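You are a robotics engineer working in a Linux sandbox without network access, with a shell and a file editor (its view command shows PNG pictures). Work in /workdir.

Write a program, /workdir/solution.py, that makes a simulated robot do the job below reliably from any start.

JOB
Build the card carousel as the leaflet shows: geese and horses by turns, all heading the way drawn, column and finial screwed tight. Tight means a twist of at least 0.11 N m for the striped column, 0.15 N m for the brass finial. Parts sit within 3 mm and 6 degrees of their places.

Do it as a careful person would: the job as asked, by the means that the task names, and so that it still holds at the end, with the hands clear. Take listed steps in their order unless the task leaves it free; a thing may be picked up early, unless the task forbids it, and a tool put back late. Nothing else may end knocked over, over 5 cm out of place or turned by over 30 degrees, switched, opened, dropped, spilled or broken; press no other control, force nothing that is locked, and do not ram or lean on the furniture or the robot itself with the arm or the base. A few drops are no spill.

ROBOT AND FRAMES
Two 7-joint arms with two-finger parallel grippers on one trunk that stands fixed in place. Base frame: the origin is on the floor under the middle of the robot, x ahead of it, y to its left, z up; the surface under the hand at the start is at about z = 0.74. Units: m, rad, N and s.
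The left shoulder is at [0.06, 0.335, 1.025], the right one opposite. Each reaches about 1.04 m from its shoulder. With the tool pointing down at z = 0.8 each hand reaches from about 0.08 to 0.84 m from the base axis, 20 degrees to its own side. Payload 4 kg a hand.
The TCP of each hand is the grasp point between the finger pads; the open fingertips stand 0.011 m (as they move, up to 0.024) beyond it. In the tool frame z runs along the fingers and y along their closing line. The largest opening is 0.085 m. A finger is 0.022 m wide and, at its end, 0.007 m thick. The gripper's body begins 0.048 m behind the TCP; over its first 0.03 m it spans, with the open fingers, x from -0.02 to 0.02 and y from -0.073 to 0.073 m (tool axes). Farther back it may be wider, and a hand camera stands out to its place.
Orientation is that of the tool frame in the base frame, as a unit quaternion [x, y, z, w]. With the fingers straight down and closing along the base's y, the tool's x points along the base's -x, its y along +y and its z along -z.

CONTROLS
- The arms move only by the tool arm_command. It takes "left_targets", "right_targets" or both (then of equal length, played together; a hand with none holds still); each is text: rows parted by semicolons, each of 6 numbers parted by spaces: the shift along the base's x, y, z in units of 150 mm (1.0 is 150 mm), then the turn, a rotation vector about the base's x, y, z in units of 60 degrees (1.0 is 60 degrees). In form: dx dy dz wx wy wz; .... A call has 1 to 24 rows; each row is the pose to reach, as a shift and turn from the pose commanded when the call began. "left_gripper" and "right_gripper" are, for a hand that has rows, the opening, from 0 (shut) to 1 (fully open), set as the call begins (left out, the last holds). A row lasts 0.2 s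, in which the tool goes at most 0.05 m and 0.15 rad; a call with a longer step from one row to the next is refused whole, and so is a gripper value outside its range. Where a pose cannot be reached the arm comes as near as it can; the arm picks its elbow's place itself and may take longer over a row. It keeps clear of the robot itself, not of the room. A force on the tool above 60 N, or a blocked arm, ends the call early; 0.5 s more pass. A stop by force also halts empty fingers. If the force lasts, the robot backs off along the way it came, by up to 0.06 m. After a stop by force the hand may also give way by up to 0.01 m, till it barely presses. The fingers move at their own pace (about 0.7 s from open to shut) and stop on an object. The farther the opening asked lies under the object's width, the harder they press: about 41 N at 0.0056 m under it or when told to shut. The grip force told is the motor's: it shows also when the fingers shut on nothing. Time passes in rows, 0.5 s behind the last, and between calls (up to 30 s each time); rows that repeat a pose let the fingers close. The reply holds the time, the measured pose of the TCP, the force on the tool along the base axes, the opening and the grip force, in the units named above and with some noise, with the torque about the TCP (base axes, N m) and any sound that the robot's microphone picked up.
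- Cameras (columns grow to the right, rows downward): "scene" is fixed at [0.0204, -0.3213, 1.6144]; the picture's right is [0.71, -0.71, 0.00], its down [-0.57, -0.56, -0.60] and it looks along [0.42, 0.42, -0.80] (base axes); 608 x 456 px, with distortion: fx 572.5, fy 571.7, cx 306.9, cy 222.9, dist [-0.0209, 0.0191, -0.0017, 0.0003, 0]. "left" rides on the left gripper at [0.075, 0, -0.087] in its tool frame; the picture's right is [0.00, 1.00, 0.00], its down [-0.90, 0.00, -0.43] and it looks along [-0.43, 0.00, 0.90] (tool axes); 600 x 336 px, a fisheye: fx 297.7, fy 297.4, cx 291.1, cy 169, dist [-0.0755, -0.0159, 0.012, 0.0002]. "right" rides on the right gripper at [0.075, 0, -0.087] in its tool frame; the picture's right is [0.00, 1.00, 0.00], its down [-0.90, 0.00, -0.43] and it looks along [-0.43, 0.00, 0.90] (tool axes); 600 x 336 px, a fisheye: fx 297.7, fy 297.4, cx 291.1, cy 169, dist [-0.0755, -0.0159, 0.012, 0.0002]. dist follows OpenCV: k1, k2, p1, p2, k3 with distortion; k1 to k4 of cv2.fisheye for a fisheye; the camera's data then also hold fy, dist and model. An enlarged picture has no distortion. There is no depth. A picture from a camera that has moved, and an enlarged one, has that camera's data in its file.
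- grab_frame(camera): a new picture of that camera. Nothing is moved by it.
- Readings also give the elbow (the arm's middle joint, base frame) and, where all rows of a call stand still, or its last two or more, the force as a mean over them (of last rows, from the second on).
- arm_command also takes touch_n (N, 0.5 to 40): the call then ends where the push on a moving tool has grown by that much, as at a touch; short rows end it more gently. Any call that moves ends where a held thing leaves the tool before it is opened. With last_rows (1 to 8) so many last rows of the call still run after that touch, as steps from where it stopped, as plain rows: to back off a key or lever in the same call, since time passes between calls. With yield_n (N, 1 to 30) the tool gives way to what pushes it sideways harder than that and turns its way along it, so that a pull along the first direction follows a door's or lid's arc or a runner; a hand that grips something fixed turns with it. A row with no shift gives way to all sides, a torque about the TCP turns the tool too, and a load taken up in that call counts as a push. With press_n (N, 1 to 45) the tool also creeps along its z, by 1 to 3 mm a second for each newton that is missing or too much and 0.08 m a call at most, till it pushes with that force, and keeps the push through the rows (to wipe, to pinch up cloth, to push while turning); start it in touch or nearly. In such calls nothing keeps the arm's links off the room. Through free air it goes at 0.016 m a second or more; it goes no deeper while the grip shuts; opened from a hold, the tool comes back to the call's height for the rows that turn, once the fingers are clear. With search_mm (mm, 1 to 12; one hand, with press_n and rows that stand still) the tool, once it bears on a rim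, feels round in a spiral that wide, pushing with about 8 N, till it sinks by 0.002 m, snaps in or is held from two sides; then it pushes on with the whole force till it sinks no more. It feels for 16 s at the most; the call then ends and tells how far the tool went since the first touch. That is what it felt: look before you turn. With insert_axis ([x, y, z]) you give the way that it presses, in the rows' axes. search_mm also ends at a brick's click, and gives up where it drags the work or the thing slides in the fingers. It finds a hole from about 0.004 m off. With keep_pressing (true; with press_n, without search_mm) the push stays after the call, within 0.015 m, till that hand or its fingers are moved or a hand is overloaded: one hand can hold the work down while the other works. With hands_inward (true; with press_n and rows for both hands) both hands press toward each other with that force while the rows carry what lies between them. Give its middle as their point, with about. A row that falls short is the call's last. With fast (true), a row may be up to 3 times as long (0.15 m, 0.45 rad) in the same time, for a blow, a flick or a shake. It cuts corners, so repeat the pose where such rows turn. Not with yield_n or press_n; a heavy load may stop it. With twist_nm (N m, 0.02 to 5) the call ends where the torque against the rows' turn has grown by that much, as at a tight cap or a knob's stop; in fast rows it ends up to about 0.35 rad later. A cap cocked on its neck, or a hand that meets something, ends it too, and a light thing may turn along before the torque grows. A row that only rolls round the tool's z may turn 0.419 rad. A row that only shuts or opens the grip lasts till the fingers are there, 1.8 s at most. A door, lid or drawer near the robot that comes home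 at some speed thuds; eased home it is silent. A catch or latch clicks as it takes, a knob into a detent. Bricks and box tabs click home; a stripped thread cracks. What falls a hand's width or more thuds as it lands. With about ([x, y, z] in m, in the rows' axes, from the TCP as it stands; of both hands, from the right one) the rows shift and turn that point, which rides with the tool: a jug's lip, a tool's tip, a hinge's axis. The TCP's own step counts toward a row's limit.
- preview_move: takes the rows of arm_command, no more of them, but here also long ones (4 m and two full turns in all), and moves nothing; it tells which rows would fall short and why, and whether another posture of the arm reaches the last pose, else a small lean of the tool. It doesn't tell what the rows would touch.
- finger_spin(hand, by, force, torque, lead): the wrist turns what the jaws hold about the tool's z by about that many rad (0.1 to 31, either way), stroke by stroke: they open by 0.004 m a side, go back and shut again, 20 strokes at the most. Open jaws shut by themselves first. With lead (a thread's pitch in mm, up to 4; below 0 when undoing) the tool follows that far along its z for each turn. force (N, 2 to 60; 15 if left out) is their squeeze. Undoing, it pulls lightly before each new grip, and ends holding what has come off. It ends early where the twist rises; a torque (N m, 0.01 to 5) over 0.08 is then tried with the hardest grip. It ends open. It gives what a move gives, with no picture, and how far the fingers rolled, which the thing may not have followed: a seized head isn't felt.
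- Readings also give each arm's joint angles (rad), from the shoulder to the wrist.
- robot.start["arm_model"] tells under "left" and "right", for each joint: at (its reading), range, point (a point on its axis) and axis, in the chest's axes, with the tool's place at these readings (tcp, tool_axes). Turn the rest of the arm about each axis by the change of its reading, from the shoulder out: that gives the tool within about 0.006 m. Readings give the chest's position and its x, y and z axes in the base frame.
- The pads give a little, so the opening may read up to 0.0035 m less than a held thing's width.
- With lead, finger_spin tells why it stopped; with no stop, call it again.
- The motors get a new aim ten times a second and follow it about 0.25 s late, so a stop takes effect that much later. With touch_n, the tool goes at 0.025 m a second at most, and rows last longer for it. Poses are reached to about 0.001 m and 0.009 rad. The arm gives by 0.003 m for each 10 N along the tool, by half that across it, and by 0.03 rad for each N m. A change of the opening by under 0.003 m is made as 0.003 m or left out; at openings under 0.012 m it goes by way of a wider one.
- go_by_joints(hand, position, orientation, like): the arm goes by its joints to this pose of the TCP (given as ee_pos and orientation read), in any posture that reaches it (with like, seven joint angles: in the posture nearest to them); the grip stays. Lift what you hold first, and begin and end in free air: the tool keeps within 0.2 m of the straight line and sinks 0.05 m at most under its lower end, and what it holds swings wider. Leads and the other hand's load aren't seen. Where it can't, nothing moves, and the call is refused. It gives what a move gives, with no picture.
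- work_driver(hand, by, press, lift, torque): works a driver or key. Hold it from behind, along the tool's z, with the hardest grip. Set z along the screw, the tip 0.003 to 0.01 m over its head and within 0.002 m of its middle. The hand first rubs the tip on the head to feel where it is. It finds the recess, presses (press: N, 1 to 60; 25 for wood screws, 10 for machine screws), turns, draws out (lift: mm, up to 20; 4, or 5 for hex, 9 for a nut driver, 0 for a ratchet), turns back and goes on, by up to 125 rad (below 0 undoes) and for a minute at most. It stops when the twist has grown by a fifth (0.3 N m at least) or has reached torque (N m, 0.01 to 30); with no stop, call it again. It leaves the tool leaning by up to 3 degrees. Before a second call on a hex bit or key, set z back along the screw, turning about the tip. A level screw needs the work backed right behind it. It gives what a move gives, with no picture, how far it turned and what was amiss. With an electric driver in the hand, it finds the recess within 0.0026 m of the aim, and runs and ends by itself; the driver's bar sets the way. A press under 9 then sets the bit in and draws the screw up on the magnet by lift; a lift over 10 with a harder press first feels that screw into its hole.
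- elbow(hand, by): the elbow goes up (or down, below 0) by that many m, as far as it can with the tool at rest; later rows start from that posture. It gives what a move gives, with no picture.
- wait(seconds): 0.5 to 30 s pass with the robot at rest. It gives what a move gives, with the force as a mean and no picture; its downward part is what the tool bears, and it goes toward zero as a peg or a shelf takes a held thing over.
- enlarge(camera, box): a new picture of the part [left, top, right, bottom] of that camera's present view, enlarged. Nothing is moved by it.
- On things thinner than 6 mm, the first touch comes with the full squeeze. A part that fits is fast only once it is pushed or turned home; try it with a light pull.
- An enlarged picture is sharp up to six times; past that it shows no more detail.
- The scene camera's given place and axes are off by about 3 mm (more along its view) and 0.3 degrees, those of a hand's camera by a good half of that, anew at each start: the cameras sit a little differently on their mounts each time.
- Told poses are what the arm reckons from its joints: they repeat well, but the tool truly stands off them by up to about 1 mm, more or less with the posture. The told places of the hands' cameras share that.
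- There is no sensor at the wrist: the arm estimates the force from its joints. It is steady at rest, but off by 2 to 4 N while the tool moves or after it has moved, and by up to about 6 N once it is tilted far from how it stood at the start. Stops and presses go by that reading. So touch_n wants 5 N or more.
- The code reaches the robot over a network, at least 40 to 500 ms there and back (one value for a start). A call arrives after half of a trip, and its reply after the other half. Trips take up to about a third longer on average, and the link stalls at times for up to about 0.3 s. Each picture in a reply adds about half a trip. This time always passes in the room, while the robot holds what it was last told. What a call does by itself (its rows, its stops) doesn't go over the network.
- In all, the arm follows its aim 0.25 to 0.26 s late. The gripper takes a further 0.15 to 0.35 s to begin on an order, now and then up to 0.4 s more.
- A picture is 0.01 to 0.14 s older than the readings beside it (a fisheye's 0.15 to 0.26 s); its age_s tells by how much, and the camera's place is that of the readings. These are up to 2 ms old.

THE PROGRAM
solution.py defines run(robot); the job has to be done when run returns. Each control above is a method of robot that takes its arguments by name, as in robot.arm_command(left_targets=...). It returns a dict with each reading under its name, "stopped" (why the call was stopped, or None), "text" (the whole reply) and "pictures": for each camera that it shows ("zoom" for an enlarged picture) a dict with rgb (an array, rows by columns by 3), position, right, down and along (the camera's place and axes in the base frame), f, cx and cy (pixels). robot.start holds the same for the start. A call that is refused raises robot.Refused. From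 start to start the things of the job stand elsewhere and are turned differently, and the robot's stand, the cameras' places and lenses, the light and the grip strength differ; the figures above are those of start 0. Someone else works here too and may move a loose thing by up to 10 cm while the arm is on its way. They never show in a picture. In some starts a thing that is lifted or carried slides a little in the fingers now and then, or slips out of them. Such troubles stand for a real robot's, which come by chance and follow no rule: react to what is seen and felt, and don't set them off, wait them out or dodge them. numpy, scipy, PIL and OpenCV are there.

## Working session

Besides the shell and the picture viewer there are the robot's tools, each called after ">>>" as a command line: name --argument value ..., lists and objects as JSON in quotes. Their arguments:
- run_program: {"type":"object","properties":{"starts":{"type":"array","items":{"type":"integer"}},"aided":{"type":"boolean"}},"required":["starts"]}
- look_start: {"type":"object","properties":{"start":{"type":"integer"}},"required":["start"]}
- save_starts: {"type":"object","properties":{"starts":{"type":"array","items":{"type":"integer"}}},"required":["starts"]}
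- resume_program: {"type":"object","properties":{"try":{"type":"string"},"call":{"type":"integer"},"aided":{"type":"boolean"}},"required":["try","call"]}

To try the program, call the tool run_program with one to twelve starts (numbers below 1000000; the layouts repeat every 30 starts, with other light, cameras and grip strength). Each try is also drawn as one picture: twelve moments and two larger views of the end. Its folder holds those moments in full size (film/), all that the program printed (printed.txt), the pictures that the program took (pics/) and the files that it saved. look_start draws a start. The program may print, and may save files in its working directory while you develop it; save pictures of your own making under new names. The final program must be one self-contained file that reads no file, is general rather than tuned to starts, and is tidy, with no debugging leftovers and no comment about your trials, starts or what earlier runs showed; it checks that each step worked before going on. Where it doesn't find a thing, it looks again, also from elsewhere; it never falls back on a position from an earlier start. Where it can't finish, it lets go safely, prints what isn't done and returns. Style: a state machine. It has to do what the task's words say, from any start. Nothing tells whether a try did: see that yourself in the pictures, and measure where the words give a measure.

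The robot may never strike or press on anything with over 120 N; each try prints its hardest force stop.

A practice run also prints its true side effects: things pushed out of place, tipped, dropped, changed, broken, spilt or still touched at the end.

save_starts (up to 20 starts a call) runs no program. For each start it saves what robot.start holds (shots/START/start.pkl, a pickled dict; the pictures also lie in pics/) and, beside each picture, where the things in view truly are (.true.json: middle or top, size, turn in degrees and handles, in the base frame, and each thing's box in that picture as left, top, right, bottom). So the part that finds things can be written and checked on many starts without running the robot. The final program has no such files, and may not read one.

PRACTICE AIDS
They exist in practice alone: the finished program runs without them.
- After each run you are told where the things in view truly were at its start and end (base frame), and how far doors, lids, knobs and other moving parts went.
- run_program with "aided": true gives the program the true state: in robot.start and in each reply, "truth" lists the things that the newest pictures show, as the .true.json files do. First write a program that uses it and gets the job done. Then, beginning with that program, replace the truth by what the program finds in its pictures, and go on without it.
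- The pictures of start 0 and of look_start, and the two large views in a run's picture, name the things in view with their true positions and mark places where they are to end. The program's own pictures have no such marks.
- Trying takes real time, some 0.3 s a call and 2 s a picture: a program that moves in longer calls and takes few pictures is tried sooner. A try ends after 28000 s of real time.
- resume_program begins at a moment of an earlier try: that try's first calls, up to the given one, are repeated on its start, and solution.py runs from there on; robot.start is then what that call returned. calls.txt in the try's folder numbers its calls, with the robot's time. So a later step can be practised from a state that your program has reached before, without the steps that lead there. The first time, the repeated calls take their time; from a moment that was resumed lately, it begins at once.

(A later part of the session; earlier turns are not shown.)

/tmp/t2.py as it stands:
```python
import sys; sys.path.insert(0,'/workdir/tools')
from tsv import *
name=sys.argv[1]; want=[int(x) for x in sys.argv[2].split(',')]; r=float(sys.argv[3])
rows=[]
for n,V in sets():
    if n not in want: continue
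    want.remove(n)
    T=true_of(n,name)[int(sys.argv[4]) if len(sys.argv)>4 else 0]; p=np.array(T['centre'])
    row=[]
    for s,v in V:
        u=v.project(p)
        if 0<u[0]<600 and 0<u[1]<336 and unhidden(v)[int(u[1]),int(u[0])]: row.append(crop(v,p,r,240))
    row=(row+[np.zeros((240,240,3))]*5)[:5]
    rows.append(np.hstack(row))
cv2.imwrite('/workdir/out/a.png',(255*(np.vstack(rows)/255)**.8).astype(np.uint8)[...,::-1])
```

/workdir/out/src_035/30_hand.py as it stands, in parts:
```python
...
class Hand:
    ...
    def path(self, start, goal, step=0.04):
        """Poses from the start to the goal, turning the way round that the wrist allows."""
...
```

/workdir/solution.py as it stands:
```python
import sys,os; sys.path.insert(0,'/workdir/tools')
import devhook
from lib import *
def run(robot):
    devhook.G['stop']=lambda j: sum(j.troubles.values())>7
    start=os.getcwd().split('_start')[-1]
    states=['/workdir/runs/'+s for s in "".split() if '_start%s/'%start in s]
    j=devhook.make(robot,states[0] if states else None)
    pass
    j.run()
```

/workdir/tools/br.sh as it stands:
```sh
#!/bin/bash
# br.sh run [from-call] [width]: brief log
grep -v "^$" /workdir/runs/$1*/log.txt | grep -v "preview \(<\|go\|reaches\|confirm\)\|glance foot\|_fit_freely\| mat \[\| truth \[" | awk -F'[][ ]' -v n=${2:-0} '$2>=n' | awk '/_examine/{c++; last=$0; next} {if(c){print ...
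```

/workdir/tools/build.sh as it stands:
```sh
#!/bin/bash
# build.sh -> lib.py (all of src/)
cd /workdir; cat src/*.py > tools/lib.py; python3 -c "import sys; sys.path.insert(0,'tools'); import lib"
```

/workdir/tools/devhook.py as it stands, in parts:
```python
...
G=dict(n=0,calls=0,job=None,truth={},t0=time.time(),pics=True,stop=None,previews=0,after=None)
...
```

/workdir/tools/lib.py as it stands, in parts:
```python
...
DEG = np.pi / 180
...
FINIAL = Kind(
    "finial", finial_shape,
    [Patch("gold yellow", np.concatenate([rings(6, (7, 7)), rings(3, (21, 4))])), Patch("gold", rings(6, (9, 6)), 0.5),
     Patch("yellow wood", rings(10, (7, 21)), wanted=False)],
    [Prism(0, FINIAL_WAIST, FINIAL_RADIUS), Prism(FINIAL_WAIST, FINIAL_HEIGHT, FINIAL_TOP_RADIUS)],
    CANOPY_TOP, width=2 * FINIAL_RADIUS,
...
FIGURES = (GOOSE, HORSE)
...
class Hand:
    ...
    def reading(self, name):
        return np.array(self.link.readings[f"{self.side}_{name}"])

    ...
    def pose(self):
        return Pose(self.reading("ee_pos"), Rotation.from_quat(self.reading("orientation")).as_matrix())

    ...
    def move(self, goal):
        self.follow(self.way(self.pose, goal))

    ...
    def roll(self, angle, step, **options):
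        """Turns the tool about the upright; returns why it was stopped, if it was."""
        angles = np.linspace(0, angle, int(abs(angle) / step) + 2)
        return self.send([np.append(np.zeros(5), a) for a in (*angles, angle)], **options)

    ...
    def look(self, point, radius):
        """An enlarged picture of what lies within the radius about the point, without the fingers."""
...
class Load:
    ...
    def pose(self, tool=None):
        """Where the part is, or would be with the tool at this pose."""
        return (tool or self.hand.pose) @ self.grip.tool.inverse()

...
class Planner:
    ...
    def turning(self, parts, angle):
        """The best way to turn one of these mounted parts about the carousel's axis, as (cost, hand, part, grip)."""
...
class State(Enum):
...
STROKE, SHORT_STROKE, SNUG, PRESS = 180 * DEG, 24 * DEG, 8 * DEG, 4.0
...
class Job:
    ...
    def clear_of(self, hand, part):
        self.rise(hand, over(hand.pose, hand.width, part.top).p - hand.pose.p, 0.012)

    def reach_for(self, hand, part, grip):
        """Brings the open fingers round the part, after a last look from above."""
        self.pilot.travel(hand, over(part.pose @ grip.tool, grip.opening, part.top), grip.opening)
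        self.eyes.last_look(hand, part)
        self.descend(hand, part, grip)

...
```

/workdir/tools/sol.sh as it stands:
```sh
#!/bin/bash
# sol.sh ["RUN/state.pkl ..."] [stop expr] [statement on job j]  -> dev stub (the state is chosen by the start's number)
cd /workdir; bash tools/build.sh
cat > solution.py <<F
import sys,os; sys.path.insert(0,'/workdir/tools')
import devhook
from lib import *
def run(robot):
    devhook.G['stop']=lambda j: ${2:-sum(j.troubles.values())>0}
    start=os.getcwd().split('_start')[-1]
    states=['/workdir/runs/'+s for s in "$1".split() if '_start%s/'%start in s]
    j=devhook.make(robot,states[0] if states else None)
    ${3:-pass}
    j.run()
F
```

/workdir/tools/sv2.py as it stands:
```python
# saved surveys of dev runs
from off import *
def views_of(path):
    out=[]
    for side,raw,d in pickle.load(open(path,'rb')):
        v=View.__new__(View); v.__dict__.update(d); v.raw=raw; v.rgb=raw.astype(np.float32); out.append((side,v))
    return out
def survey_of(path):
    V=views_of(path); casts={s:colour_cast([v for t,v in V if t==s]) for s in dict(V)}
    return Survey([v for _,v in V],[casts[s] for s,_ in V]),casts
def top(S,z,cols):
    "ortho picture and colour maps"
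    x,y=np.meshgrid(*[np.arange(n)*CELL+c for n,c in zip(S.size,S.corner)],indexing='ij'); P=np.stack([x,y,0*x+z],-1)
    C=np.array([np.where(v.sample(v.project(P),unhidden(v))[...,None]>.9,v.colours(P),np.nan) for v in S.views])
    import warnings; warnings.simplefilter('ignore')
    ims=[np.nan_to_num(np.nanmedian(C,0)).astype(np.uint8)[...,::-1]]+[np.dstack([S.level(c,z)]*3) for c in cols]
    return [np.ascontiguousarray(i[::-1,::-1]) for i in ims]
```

```bash
cd /workdir && cat tools/cases.py tools/t2.py; cat tools/ed.py; bash tools/br.sh 049_start62 494 190 | sed -n 2,12p;  grep " mat \[" runs/049_start62/log.txt | cut -c1-20,75-520
```

```text
# saved surveys with a fallen part: (name, survey path, state path, truth)
import sys; sys.path.insert(0,"/workdir/tools")
from sv2 import *
import re
class U(pickle.Unpickler):
    def persistent_load(s,i): return KINDS[i[1]] if i[0]=='kind' else None
def new_cases(run):
    for d in sorted(glob.glob('runs/%s_start*'%run)):
        seen={}
        for f in sorted(glob.glob(d+'/state_*.pkl')):
            j=U(open(f,'rb')).load()
            n=j.eyes.surveys+1
            if j.state is not State.SURVEY or not j.room.left_at or not j.part or not os.path.exists(d+'/truth%d.pkl'%n): continue
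            T=[t for t in pickle.load(open(d+'/truth%d.pkl'%n,'rb')) if t['name'].endswith(j.part.kind.name)]
            T=[t for t in T if t['centre'][2]<.83 and (t['tilt']>8 or not j.part.kind.foot)]
            key=(j.step,tuple(T[-1]['centre'])) if T else None
            seen[key]=seen.get(key,0)+1
            if T and seen[key]<=2: yield '%s/%d %s'%(d[-2:],n,j.part.kind.name),d+'/views%d.pkl'%n,j.room,j.part,T[-1],None
def old_cases():
    for r in range(49,54):
        for f in sorted(glob.glob('runs/043_start%d/fallen_*.pkl'%r)):
            V,t=pickle.load(open(f,'rb')); k=KINDS[t['name'].split()[-1]]
            if t['tilt']<45: continue
            room=Room()
            for p in room.parts[:4 if r in(49,51,52) else 3]: p.mounted=p.checked=True
            part=room.loose(k)[0]
            if k in FIGURES: room.parts=[p for p in room.parts if p.kind is not k or p is part]
            room.left_at=Pose(np.array(t['centre'])+[.04,.03,.06])
            yield '%d %s'%(r,f[25:-4]),'runs/043_start%d/viewsD.pkl'%r,room,part,t,V
# leads for fallen parts, and the close fit from the best lead on whatever close views were saved near it
from cases import *
def close_views(path,kind,c):
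    best=None
    for f in glob.glob(os.path.dirname(path)+'/f*_%s_examine.pkl'%kind.name):
        V,g,p,sp,fr,T=pickle.load(open(f,'rb')); off=max(np.abs(v.project(np.array(c))-300).max() for v in V)
        if any(t['name'].endswith(kind.name) and np.allclose(t['centre'],c,atol=.002) for t in T or []) and (not best or off<best[0]): best=off,V
    return best and [thaw(v) for v in best[1]]
ims=[]
for name,path,room,part,t,V in (old_cases() if sys.argv[1]=='old' else new_cases(sys.argv[1])):
    k=part.kind
    if len(sys.argv)>2 and k.name not in sys.argv[2:]: continue
    S,c=survey_of(path); room.blanks=[]; t0=time.time(); room.read(S,part); L=[p for p in [part.pose]+room.leads if p]
    d=[np.linalg.norm(p.point(k.middle)-t['centre']) for p in L]; n=next((i for i in range(len(L)) if d[i]<.03),None)
    s='%s tilt %d rank %s (%.0fs)'%(name,t['tilt'],n,time.time()-t0); t0=time.time()
    V=[thaw(v) for v in V] if V else close_views(path,k,t['centre'])
    if n is not None and V:
        p,su=Eyes.fit_best(V,k,k.guesses(L[n]),L[n],0.); s+=' d%.0f lean %.0f: %.2f'%(d[n]*1000,L[n].lean/DEG,su)
        p,su=Eyes.fit_best(V,k,k.second_guesses(p),p,su); s+=' %.2f'%su; p,su=Eyes.fit_freely(V,k,p,su)
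        s+=' %.2f d%s tilt %.0f %.0fs'%(su,((np.array(t['centre'])-p.point(k.middle))*1000).round(),p.lean/DEG,time.time()-t0); ims.append(overlay(V[0],k.shape,p))
    print(s,flush=True)
sheet(ims,7,228,'/workdir/out/%s.png'%sys.argv[1])
import glob
def sub(p,*pairs):
    p=glob.glob('/workdir/src/'+p+'*')[0] if '/' not in p else p
    s=open(p).read()
    for a,b in zip(pairs[::2],pairs[1::2]):
        assert s.count(a)==1,(p,s.count(a),a); s=s.replace(a,b)
    open(p,'w').write(s)
[494] == FIND horse 8 t=942 previews 229
[499] f112_horse_fit_best sup 0.30 p [445.3 -418.9 750.4] loc [10.7 4. 0. ] rot [0. 0. 33.3] TRUE d[-3. -7. 0.] tilt 0 yaw -91.0 (est lean 0.0 yaw -107)
[499] f113_horse_fit_best sup 0.26 p [437.8 -408.7 750.4] loc [-10. 8.7 0. ] rot [0. 0. 28.6] TRUE d[4. -17. 0.] tilt 0 yaw -91.0 (est lean 0.0 yaw 69)
[499] f114_horse_fit_best sup 0.39 p [442.3 -418.6 750.4] loc [7.9 -10.2 0. ] rot [0. 0. 24.9] TRUE d[-0. -7. 0.] tilt 0 yaw -91.0 (est lean 0.0 yaw -55)
[499] f115_horse_fit_best sup 0.38 p [438.4 -412.9 750.4] loc [10.5 8. 0. ] rot [0. 0. -35.2] TRUE d[4. -13. 0.] tilt 0 yaw -91.0 (est lean 0.0 yaw -235)
[499] f116_horse_fit_best sup 0.38 p [438.1 -412.2 750.4] loc [-11. -7.5 0. ] rot [0. 0. -35.1] TRUE d[4. -14. 0.] tilt 0 yaw -91.0 (est lean 0.0 yaw -55)
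[499] f117_horse_fit_best sup 0.42 p [441.9 -417.7 750.4] loc [-7. 10.4 0. ] rot [0. 0. 24.8] TRUE d[0. -8. 0.] tilt 0 yaw -91.0 (est lean 0.0 yaw -235)
[499] f118_horse_fit_best sup 0.28 p [447.2 -422.3 744.2] loc [11.4 7.7 -6.2] rot [10.6 -4.4 33.4] TRUE d[0. -12. 7.] tilt 0 yaw -91.0 (est lean 11.4 yaw -106)
[499] !! TROUBLE the horse is not in sight
[499] == RECOVER horse 8 t=956 previews 233
[500] == SURVEY horse 8 t=976 previews 233
[20 44s]    mat [ 41 [ 475. -121.  780.]; washer [311.  15. 759.]; deck [339. 163. 762.]; column [595.  19. 758.]; goose [ 525. -351.  801.]; goose [ 523. -427.  801.]; goose [ 443. -273.  801.]; horse [ 525. -277.  801.]; horse [ 439. -349.  801.]; horse [ 443. -425.  801.]; canopy [507. 143. 773.]; finial [ 307. -301.  762.]; flag [ 333. -361.  778.]
[46 115s]    mat [ 4e [ 475. -121.  780.]; washer [313.  15. 759.]; deck [339. 163. 762.]; column [591.  21. 758.]; goose [ 525. -355.  801.]; goose [ 443. -275.  801.]; goose [ 521. -427.  801.]; horse [ 525. -277.  801.]; horse [ 441. -351.  801.]; horse [ 443. -427.  801.]; canopy [507. 145. 773.]; finial [ 307. -303.  762.]; flag [ 335. -361.  778.]
[306 922s]    mat [ se [ 473. -117.  780.]; goose [ 523. -427.  801.]; goose [ 525. -355.  801.]; horse [ 525. -279.  801.]; horse [ 443. -353.  801.]; horse [ 451. -409.  801.]; canopy [505. 145. 773.]; finial [ 305. -303.  762.]; flag [ 335. -363.  778.]
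[519 1609s]    mat [ase [ 473. -119.  780.]; horse [ 439. -427.  801.]; canopy [509. 143. 773.]; finial [ 307. -301.  762.]; flag [ 333. -363.  778.]
[676 2063s]    mat [ase [ 469. -119.  780.]; finial [ 315. -285.  762.]; flag [ 333. -363.  778.]
```

```bash
cd /workdir && cat tools/scr.py | head -30; python tools/scr.py 049 2>&1 | cut -c1-260 | head -40
```

```text
# scr.py RUN : the strokes of the screw steps
import sys,re,glob
for f in sorted(glob.glob('/workdir/runs/%s*/log.txt'%sys.argv[1])):
    on=False; out=[]
    for l in open(f):
        if '==' in l:
            on='SCREW' in l
            if on: name=l.split()[4]; out.append('\n  '+name+':')
        elif on and 'Tz' in l:
            tz=float(re.search(r'Tz (\S+)',l)[1]); z=re.search(r'p \[\s*\S+\s+\S+\s+(\S+?)\s*\]',l)[1]; g=re.search(r' g (\d+)',l)[1]
            y=dict(re.findall(r"\('(.{6})', (-?\d+)",l)); fz=re.search(r'F \[\s*\S+\s+\S+\s+(\S+?)\s*\]',l)[1]
            if 'press_n' in l: out.append(('S' if 'stopped' in l else 'R' if 'twist' in l else 's')+'(%s)'%fz); last=tz; G=g
            elif re.search(r"gripper': 0\.[1-9]",l) and out[-1][0] in 'SRs': out.append('%.2f@%s/b%s |'%(last-tz,y.get(name,'?'),y.get('l base','?')))
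    print(f.split('/')[-2],'g',G if out else '',' '.join(out))
049_start62 g 41 
  column: S(2.3) s(3.3) 0.16@-21/b-92 | R(5.2) 0.01@159/b-92 | S(0.9) s(3.6) 0.09@48/b-92 | R(3.5) 0.05@-132/b-92 | S(1.6) s(3.8) 0.04@-151/b-92 | S(1.7) s(2.9) -0.05@121/b-92 | R(7.6) -0.03@-59/b-92 | S(1.9) s(3.6) -0.01@-86/b-92 | R(2.9) 0.03@94/b-92 | R(4.8
  finial: R(4.) -0.01@-36/b-115 | R(2.3) -0.18@144/b-115 | R(4.9) 0.04@-36/b-115 | R(4.7) 0.14@144/b-115 | R(1.3) -0.24@-37/b-115 | R(3.) 0.02@157/b-115 | S(3.2) s(3.) 0.14@142/b-115 | S(1.2) s(4.6) -0.02@130/b-115 | R(3.6) -0.16@107/b-115 | R(2.8) 0.04@83/b-1
049_start63 g 24 
  column: R(2.8) 0.01@17/b-91 | R(2.7) -0.04@-163/b-91 | R(5.7) 0.03@17/b-91 | R(4.) 0.04@-163/b-91 | R(4.8) 0.02@18/b-91 | R(3.4) 0.13@-151/b-91 | S(-1.2) s(3.6) 0.49@-165/b-93 | S(-1.6) s(3.4) 0.33@-165/b-93 | S(-1.) s(4.5) 0.43@-165/b-93 | 
  finial: R(2.7) 0.03@115/b-93 | R(3.1) -0.07@-64/b-93 | R(4.6) -0.01@116/b-93 | R(5.2) 0.02@-64/b-93 | R(3.6) 0.01@116/b-93 | R(3.5) 0.00@-52/b-93 | R(3.6) 0.04@-74/b-93 | R(4.3) 0.03@-98/b-93 | R(3.1) 0.03@-121/b-93 | R(3.6) 0.06@-142/b-93 | S(-2.) s(4.2) 0.
049_start64 g 24 
  column: R(1.) -0.03@-67/b-88 | R(4.5) 0.00@113/b-88 | R(4.) 0.01@-67/b-88 | R(2.1) -0.05@113/b-88 | R(1.8) 0.08@-68/b-88 | R(4.) 0.13@125/b-88 | S(1.8) s(3.9) 0.37@110/b-92 | S(0.6) s(5.) 0.41@98/b-104 | S(1.) s(5.6) 0.27@91/b-110 | 
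  finial: R(3.) -0.01@-96/b-110 | R(3.7) 0.01@84/b-110 | R(3.4) -0.03@-94/b-110 | R(3.6) -0.03@87/b-110 | R(3.8) 0.03@-93/b-110 | R(5.) 0.03@99/b-110 | R(3.2) -0.05@76/b-110 | R(5.1) 0.03@54/b-110 | R(3.7) 0.03@30/b-110 | R(2.6) 0.10@7/b-111 | R(4.9) 0.07@-3/b
049_start68 g 30 
  column: S(1.7) s(7.1) 0.13@-135/b-89 | R(6.) -0.07@44/b-89 | R(5.5) -0.07@-137/b-91 | S(2.6) s(5.4) 0.02@109/b-90 | R(2.9) 0.02@-71/b-91 | R(2.5) 0.06@109/b-91 | S(3.) s(3.) 0.04@-40/b-91 | S(3.1) s(2.7) 0.31@-57/b-102 | S(1.6) s(3.2) 0.28@-75/b-121 | 
  finial: R(2.5) 0.10@61/b-121 | R(4.9) -0.17@-120/b-121 | R(4.7) -0.28@60/b-121 | R(4.1) 0.14@-120/b-121 | R(3.2) 0.04@59/b-121 | S(0.6) s(4.) -0.09@-52/b-121 | R(6.7) 0.03@-108/b-121 | S(1.1) s(3.) 0.01@-124/b-121 | S(1.2) s(3.) 0.00@-133/b-121 | R(4.3) 0.07
049_start74 g 37 
  column: R(3.9) 0.01@-57/b-90 | R(4.1) 0.07@123/b-90 | R(3.1) 0.05@-57/b-90 | R(6.3) 0.02@123/b-90 | R(4.8) 0.05@-57/b-90 | R(4.1) 0.12@136/b-90 | S(1.3) s(3.5) 0.46@121/b-92 | S(0.3) s(6.) 0.49@115/b-98 | S(-0.2) s(2.9) 0.42@107/b-106 | 
  finial: R(1.8) 0.04@-20/b-95 | R(2.5) 0.00@161/b-95 | R(5.) 0.04@-17/b-95 | R(4.9) 0.02@163/b-95 | R(3.7) 0.07@-16/b-95 | S(1.) s(3.3) 0.01@-174/b-95 | R(3.2) -0.03@162/b-95 | R(4.1) 0.02@143/b-95 | R(2.7) 0.04@119/b-95 | S(0.7) s(3.1) 0.02@108/b-95 | R(4.) 
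049_start88 g 36 
  column: R(2.7) 0.02@-164/b-91 | S(-0.4) s(4.4) 0.02@138/b-91 | R(4.8) 0.02@-42/b-91 | R(3.) -0.01@138/b-91 | R(3.6) 0.02@-42/b-91 | R(2.8) 0.04@138/b-91 | R(4.2) 0.16@28/b-91 | S(0.4) s(4.5) 0.55@7/b-99 | S(0.) s(3.7) 0.47@-5/b-111 | 
  finial: R(3.5) 0.02@-47/b-112 | R(1.3) 0.01@133/b-112 | R(4.5) 0.03@-46/b-112 | R(3.4) 0.02@134/b-112 | R(4.) -0.01@-46/b-112 | R(4.7) 0.02@146/b-112 | R(4.4) 0.05@123/b-112 | R(4.3) 0.03@103/b-112 | R(4.7) 0.01@78/b-112 | R(3.) -0.02@61/b-112 | S(-1.4) s(5.
```

```bash
cd /workdir && python tools/scr.py 049 2>&1 | sed -e 's/([-0-9.]*)//g; s/ s / /g' | awk -F'|' '/column|finial/{s=$1; for(i=(NF>9?NF-8:2);i<=NF;i++) s=s"|"$i; print NF-1, s; next}{print}' | cut -c1-260
```

```text
049_start62 g 41 
13   column: S 0.16@-21/b-92 | S -0.05@121/b-92 | R -0.03@-59/b-92 | S -0.01@-86/b-92 | R 0.03@94/b-92 | R 0.09@56/b-92 | S 0.39@43/b-93 | S 0.45@30/b-106 | S 0.52@21/b-115 | 
11   finial: R -0.01@-36/b-115 | R 0.14@144/b-115 | R -0.24@-37/b-115 | R 0.02@157/b-115 | S 0.14@142/b-115 | S -0.02@130/b-115 | R -0.16@107/b-115 | R 0.04@83/b-115 | S 0.05@79/b-115 |
049_start63 g 24 
9   column: R 0.01@17/b-91 | R -0.04@-163/b-91 | R 0.03@17/b-91 | R 0.04@-163/b-91 | R 0.02@18/b-91 | R 0.13@-151/b-91 | S 0.49@-165/b-93 | S 0.33@-165/b-93 | S 0.43@-165/b-93 | 
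14   finial: R 0.03@115/b-93 | R 0.04@-74/b-93 | R 0.03@-98/b-93 | R 0.03@-121/b-93 | R 0.06@-142/b-93 | S 0.04@-161/b-93 | R 0.01@-162/b-94 | S 0.20@-163/b-94 | S 0.20@-164/b-94 |
049_start64 g 24 
9   column: R -0.03@-67/b-88 | R 0.00@113/b-88 | R 0.01@-67/b-88 | R -0.05@113/b-88 | R 0.08@-68/b-88 | R 0.13@125/b-88 | S 0.37@110/b-92 | S 0.41@98/b-104 | S 0.27@91/b-110 | 
14   finial: R -0.01@-96/b-110 | R -0.05@76/b-110 | R 0.03@54/b-110 | R 0.03@30/b-110 | R 0.10@7/b-111 | R 0.07@-3/b-111 | R 0.20@-8/b-111 | S 0.20@-12/b-111 | S 0.11@-12/b-112 |
049_start68 g 30 
9   column: S 0.13@-135/b-89 | R -0.07@44/b-89 | R -0.07@-137/b-91 | S 0.02@109/b-90 | R 0.02@-71/b-91 | R 0.06@109/b-91 | S 0.04@-40/b-91 | S 0.31@-57/b-102 | S 0.28@-75/b-121 | 
11   finial: R 0.10@61/b-121 | R 0.14@-120/b-121 | R 0.04@59/b-121 | S -0.09@-52/b-121 | R 0.03@-108/b-121 | S 0.01@-124/b-121 | S 0.00@-133/b-121 | R 0.07@-155/b-121 | S 0.10@-162/b-121 |
049_start74 g 37 
9   column: R 0.01@-57/b-90 | R 0.07@123/b-90 | R 0.05@-57/b-90 | R 0.02@123/b-90 | R 0.05@-57/b-90 | R 0.12@136/b-90 | S 0.46@121/b-92 | S 0.49@115/b-98 | S 0.42@107/b-106 | 
13   finial: R 0.04@-20/b-95 | S 0.01@-174/b-95 | R -0.03@162/b-95 | R 0.02@143/b-95 | R 0.04@119/b-95 | S 0.02@108/b-95 | R 0.05@94/b-95 | S 0.15@91/b-95 | S 0.13@90/b-95 |
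049_start88 g 36 
9   column: R 0.02@-164/b-91 | S 0.02@138/b-91 | R 0.02@-42/b-91 | R -0.01@138/b-91 | R 0.02@-42/b-91 | R 0.04@138/b-91 | R 0.16@28/b-91 | S 0.55@7/b-99 | S 0.47@-5/b-111 | 
13   finial: R 0.02@-47/b-112 | R 0.02@146/b-112 | R 0.05@123/b-112 | R 0.03@103/b-112 | R 0.01@78/b-112 | R -0.02@61/b-112 | S 0.03@53/b-112 | S 0.04@50/b-112 | S 0.04@43/b-112 |
```

```bash
cd /workdir && ls -d runs/039* runs/04[012]*; for r in 039 040 041 042; do echo "--- $r"; cat runs/$r*/printed.txt | cut -c1-150 | head -42; done
```

```text
runs/039_start44
runs/040_start44
runs/041_start44
runs/042_start44
--- 039
open yaw -135.2 Tz -0.05 Fz -0.1 z 950.2 [92.0, -40.0, 89.0, -91.0]
shut yaw -135.2 Tz -0.01 Fz 0.0 z 949.9 [92.0, -40.0, 89.0, -91.0]
step yaw -139.9 Tz 0.02 Fz 5.0 z 949.8 [90.0, -41.0, 89.0, -91.0]
step yaw -145.1 Tz -0.05 Fz 4.8 z 949.7 [85.0, -41.0, 89.0, -91.0]
step yaw -149.9 Tz 0.06 Fz 7.1 z 949.7 [80.0, -41.0, 89.0, -91.0]
step yaw -155.0 Tz -0.05 Fz 7.2 z 949.7 [75.0, -41.0, 89.0, -91.0]
step yaw -159.9 Tz 0.07 Fz 6.2 z 949.6 [70.0, -41.0, 89.0, -91.0]
step yaw -164.8 Tz 0.02 Fz 5.0 z 949.6 [65.0, -41.0, 89.0, -91.0]
step yaw -169.9 Tz -0.09 Fz 5.9 z 949.6 [60.0, -41.0, 89.0, -91.0]
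step yaw -175.0 Tz 0.11 Fz 6.3 z 949.6 [55.0, -41.0, 89.0, -91.0]
step yaw -179.8 Tz -0.07 Fz 5.6 z 949.3 [61.0, -47.0, 89.0, -91.0]
step yaw -184.9 Tz 0.06 Fz 6.2 z 949.3 [56.0, -47.0, 89.0, -91.0]
step yaw -189.8 Tz -0.07 Fz 5.4 z 949.3 [51.0, -47.0, 89.0, -92.0]
step yaw -194.7 Tz 0.08 Fz 5.8 z 949.3 [47.0, -47.0, 89.0, -92.0]
step yaw -199.8 Tz -0.04 Fz 6.2 z 949.3 [41.0, -45.0, 91.0, -92.0]
step yaw -204.7 Tz 0.07 Fz 6.9 z 949.1 [39.0, -47.0, 88.0, -92.0]
step yaw -209.8 Tz 0.19 Fz 6.0 z 949.1 [34.0, -47.0, 88.0, -92.0]
step yaw -214.7 Tz 0.13 Fz 5.4 z 949.1 [29.0, -47.0, 88.0, -92.0]
open yaw -214.7 Tz -0.03 Fz -1.4 z 949.2 [29.0, -47.0, 88.0, -92.0]
shut yaw -214.7 Tz -0.03 Fz -1.2 z 949.3 [29.0, -47.0, 88.0, -92.0]
step yaw -216.8 Tz 0.14 Fz 5.4 z 948.9 [29.0, -48.0, 88.0, -92.0]
step yaw -218.9 Tz -0.01 Fz 6.2 z 948.9 [27.0, -48.0, 88.0, -92.0]
step yaw -220.2 Tz 0.23 Fz 5.5 z 948.9 [26.0, -48.0, 88.0, -92.0]
step yaw -222.6 Tz 0.20 Fz 5.8 z 948.5 [26.0, -48.0, 88.0, -92.0]
step yaw -224.5 Tz 0.07 Fz 5.5 z 948.6 [24.0, -48.0, 88.0, -92.0]
wait yaw -224.6 Tz 0.05 Fz 5.2 z 948.6 [24.0, -48.0, 88.0, -92.0]
open yaw -224.6 Tz -0.02 Fz -0.4 z 948.7 [24.0, -48.0, 88.0, -92.0]
--- 040
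open yaw -135.2 Tz -0.05 Fz -0.1 z 950.2 [92.0, -40.0, -91.0]
spin yaw -169.6 Tz 0.00 Fz -0.5 z 949.6 [81.0, -51.0, -102.0]
the twist at the wrist rose to the torque asked for ['fingers rolled: 0.419', 'strokes: 2', 'stopped: the twist at the wrist rose to the torque asked 
spin yaw 16.9 Tz 0.00 Fz 0.2 z 949.2 [-51.0, 177.0, 127.0]
None ['fingers rolled: 3.002', 'strokes: 3']
spin yaw 5.8 Tz -0.02 Fz -1.0 z 948.5 [166.0, 35.0, -15.0]
None ['fingers rolled: 3.002', 'strokes: 5']
shut yaw 5.8 Tz -0.02 Fz -1.0 z 948.5 [166.0, 35.0, -15.0]
step yaw -4.2 Tz -0.02 Fz 7.1 z 948.2 [157.0, 35.0, -16.0]
   waits [-0.03, -0.03, -0.03, -0.03]
step yaw -14.1 Tz 0.08 Fz 8.2 z 948.1 [147.0, 35.0, -16.0]
   waits [0.07, 0.07, 0.07, 0.06]
step yaw -24.2 Tz 0.01 Fz 8.6 z 948.0 [137.0, 35.0, -16.0]
   waits [0.01, 0.01, 0.0, 0.0]
step yaw -34.1 Tz 0.02 Fz 8.6 z 948.0 [125.0, 37.0, -16.0]
   waits [0.02, 0.01, 0.01, 0.02]
open yaw -34.1 Tz -0.01 Fz -0.3 z 948.0 [125.0, 37.0, -16.0]
   waits [-0.01, 0.0, -0.01, -0.01]
--- 041
open yaw -135.2 T [-0.24, -0.13, -0.05] F [-0.5, 2.0, -0.1] z 950.2 g 0 [92.0, -40.0, -91.0] 
shut yaw -135.2 T [-0.22, -0.11, -0.02] F [1.0, 0.9, 0.0] z 949.9 g 40 [92.0, -40.0, -91.0] 
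-10 0.03 0.15 yaw -135.8 T [-0.3, -0.07, -0.07] F [0.0, 1.8, -1.1] z 949.8 g 40 [92.0, -40.0, -91.0] STOP
-10 0.03 0.25 yaw -145.6 T [-0.02, -0.18, 0.02] F [-1.4, 1.3, 8.0] z 949.9 g 40 [82.0, -40.0, -91.0] 
-10 0.03 0.40 yaw -155.6 T [-0.15, -0.03, 0.1] F [-1.7, 1.2, 8.6] z 949.8 g 40 [72.0, -40.0, -91.0] 
-10 0.03 0.25 yaw -165.3 T [-0.05, -0.2, 0.08] F [-2.4, 2.2, 8.0] z 949.8 g 40 [62.0, -40.0, -91.0] 
-20 0.16 0.40 yaw -185.6 T [-0.21, -0.21, -0.02] F [-1.3, 1.9, 7.6] z 949.7 g 40 [42.0, -40.0, -91.0] 
-20 0.16 0.25 yaw -205.5 T [-0.22, -0.09, 0.05] F [-0.7, 3.5, 8.1] z 949.6 g 40 [22.0, -40.0, -91.0] 
20 0.03 0.15 yaw -192.7 T [-0.26, -0.12, 0.01] F [-0.5, 2.1, 0.8] z 949.8 g 41 [35.0, -40.0, -91.0] STOP
20 0.03 0.15 yaw -192.0 T [-0.31, -0.27, 0.05] F [-1.2, 2.1, -1.1] z 949.8 g 40 [36.0, -40.0, -91.0] STOP
Traceback (most recent call last):
  File "solution.py", line 12, in run
    h.roll(a*DEG,step,press_n=8,twist_nm=t); show('%d %.2f %.2f'%(a,step,t))
    ~~~~~~^^^^^^^^^^^^^^^^^^^^^^^^^^^^^^^^^
  File "/workdir/tools/lib.py", line 1100, in roll
    return self.send([np.append(np.zeros(5), a) for a in (*angles, angle)], **options)
           ~~~~~~~~~^^^^^^^^^^^^^^^^^^^^^^^^^^^^^^^^^^^^^^^^^^^^^^^^^^^^^^^^^^^^^^^^^^
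  File "/workdir/tools/lib.py", line 1067, in send
    reply = self.link.call("arm_command", **self.targets(rows), **options)
  File "/workdir/tools/devhook.py", line 49, in call
    r=call0(s,control,**a); j=G['job']
  File "/workdir/tools/lib.py", line 977, in call
    raise Trouble(f"{control} was refused: {refusal}") from None
lib.Trouble: arm_command was refused: the rows must be a list of 1 to 24 entries
--- 042
shut yaw 75 Tz 0.04 Fz -0.5 z 950.6 rel 92 base -91.0 can -40.0 
undo yaw -235 Tz -0.06 Fz 7.1 z 950.1 rel 142 base -91.0 can -37.0 
undo yaw -185 Tz -0.05 Fz 7.7 z 950.1 rel -169 base -91.0 can -34.0 
undo yaw -135 Tz -0.12 Fz 8.2 z 950.2 rel -118 base -91.0 can -34.0 
ease yaw -135 Tz -0.04 Fz 1.9 z 950.2 rel -118 base -91.0 can -34.0 
free yaw -153 Tz -0.02 Fz 2.2 z 950.2 rel -136 base -91.0 can -34.0 
free yaw -171 Tz 0.04 Fz 2.6 z 950.1 rel -154 base -91.0 can -34.0 
free yaw -189 Tz 0.08 Fz 3.0 z 950.0 rel -172 base -91.0 can -34.0 
free yaw -207 Tz -0.03 Fz 0.7 z 950.0 rel 170 base -91.0 can -34.0 
free yaw -225 Tz 0.09 Fz -0.2 z 949.9 rel 152 base -91.0 can -34.0 
free yaw -243 Tz 0.03 Fz -1.8 z 949.9 rel 140 base -95.0 can -44.0 
free yaw -261 Tz 0.21 Fz -1.2 z 949.8 rel 135 base -106.0 can -56.0 
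free yaw 81 Tz 0.20 Fz -0.4 z 949.8 rel 133 base -118.0 can -68.0 
free yaw 63 Tz 0.23 Fz -1.3 z 949.7 rel 133 base -131.0 can -81.0 
free yaw 45 Tz 0.09 Fz 0.2 z 949.7 rel 131 base -145.0 can -96.0 
free yaw 27 Tz 0.14 Fz -1.0 z 949.4 rel 129 base -159.0 can -110.0 
open yaw 27 Tz 0.06 Fz -1.3 z 949.4 rel 130 base -160.0 can -110.0 
shut yaw -143 Tz 0.01 Fz 0.2 z 949.7 rel 130 base -160.0 can -110.0 
p1 yaw -163 Tz 0.17 Fz -0.8 z 949.7 rel 112 base -160.0 can -110.0 
p1 yaw -183 Tz 0.20 Fz -0.6 z 949.6 rel 95 base -160.0 can -111.0 
p2 yaw -202 Tz 0.25 Fz 2.0 z 949.2 rel 83 base -160.0 can -111.0 
p2 yaw -223 Tz 0.35 Fz 2.5 z 949.0 rel 73 base -161.0 can -113.0 
p3 yaw -243 Tz 0.20 Fz 3.7 z 948.2 rel 72 base -161.0 can -113.0 
p3 yaw -263 Tz 0.37 Fz 3.2 z 947.7 rel 71 base -162.0 can -114.0 
p4 yaw 77 Tz 0.21 Fz 2.1 z 947.2 rel 71 base -163.0 can -114.0 
p4 yaw 57 Tz 0.14 Fz 4.2 z 946.8 rel 60 base -163.0 can -115.0 
p6 yaw 37 Tz 0.06 Fz 6.4 z 946.7 rel 40 base -163.0 can -115.0 
p6 yaw 17 Tz 0.25 Fz 5.5 z 946.3 rel 25 base -163.0 can -115.0 
open yaw 17 Tz -0.02 Fz -1.0 z 946.3 rel 25 base -163.0 can -115.0 
```

```bash
cd /workdir; cat > tools/xs.py <<'E'
import sys,os; sys.path.insert(0,'/workdir/tools')
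import devhook
from lib import *
def setup(j):
    for p in j.room.parts:
        if p.kind in FIGURES: p.checked=True
    j.reviewed=True
    devhook.G['stop']=lambda j: sum(j.troubles.values())>7 or (j.state is State.SCREW and j.part.kind is FINIAL and experiment(j))
class Gauge:
    def __init__(s,j,hand): s.j,s.h,s.last,s.tot=j,hand,None,np.zeros(4)
    def show(s,tag,stopped=None):
        r=s.j.link.readings; T={t['name'].split()[-1]:t['yaw'] for t in r.get('truth') or []}
        now=np.array([T.get(k,np.nan) for k in('finial','base','canopy','column')])
        if s.last is not None:
            d=np.nan_to_num(s.last-now); d=(d+100)%360-100; s.tot+=d
        s.last=now
        print('%-6s rel %5.0f base %4.0f can %4.0f col %3.0f Tz %5.2f Txy %5.2f %5.2f F %4.1f %4.1f %4.1f z %.1f g %.0f %s'%(tag,s.tot[0]-s.tot[1],s.tot[1],s.tot[2]-s.tot[1],s.tot[3]-s.tot[1],s.h.reading('ft_torque')[2],*s.h.reading('ft_torque')[:2],*s.h.reading('ft_force'),s.h.pose.p[2]*1000,s.h.reading('grasp_force'),'STOP' if stopped else ''),[l for l in r['text'].split('\n') if 'heard' in l] or '')
def begin(j):
    part=j.part; _,hand,_,grip=j.planner.turning([part],-STROKE-SNUG); j.reach_for(hand,part,grip); start=part.pose@grip.tool
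    g=Gauge(j,hand); hand.look(part.middle,.09); g.show('start')
    return part,hand,grip,start,g
def experiment(j):
    part,hand,grip,start,g=begin(j)
    def back():
        hand.grip(grip.opening); g.show('open'); hand.roll((start.yaw-hand.pose.yaw+.3)%(2*np.pi)-.3,.4); hand.move(start)
    for k in range(6):
        hand.grip(0); a=(180 if k<5 else 140)*DEG; hand.roll(-a,.16,press_n=4); g.show('run'); back()
    for press,n in ((0,12),(2,8),(0,4),(4,8),(0,4)):
        hand.grip(0); g.show('shut')
        for k in range(n):
            hand.roll(-10*DEG,.05,**({'press_n':press} if press else {})); g.show('p%d'%press)
        back()
    hand.roll(-90*DEG,.4); hand.grip(0); g.show('shut')
    for k in range(8):
        hand.roll(6*DEG,.05,press_n=4); g.show('undo')
    back(); j.clear_of(hand,part)
    return True
E
bash tools/sol.sh "" "0" "import xs; xs.setup(j)"
```

```text
(no output)
```

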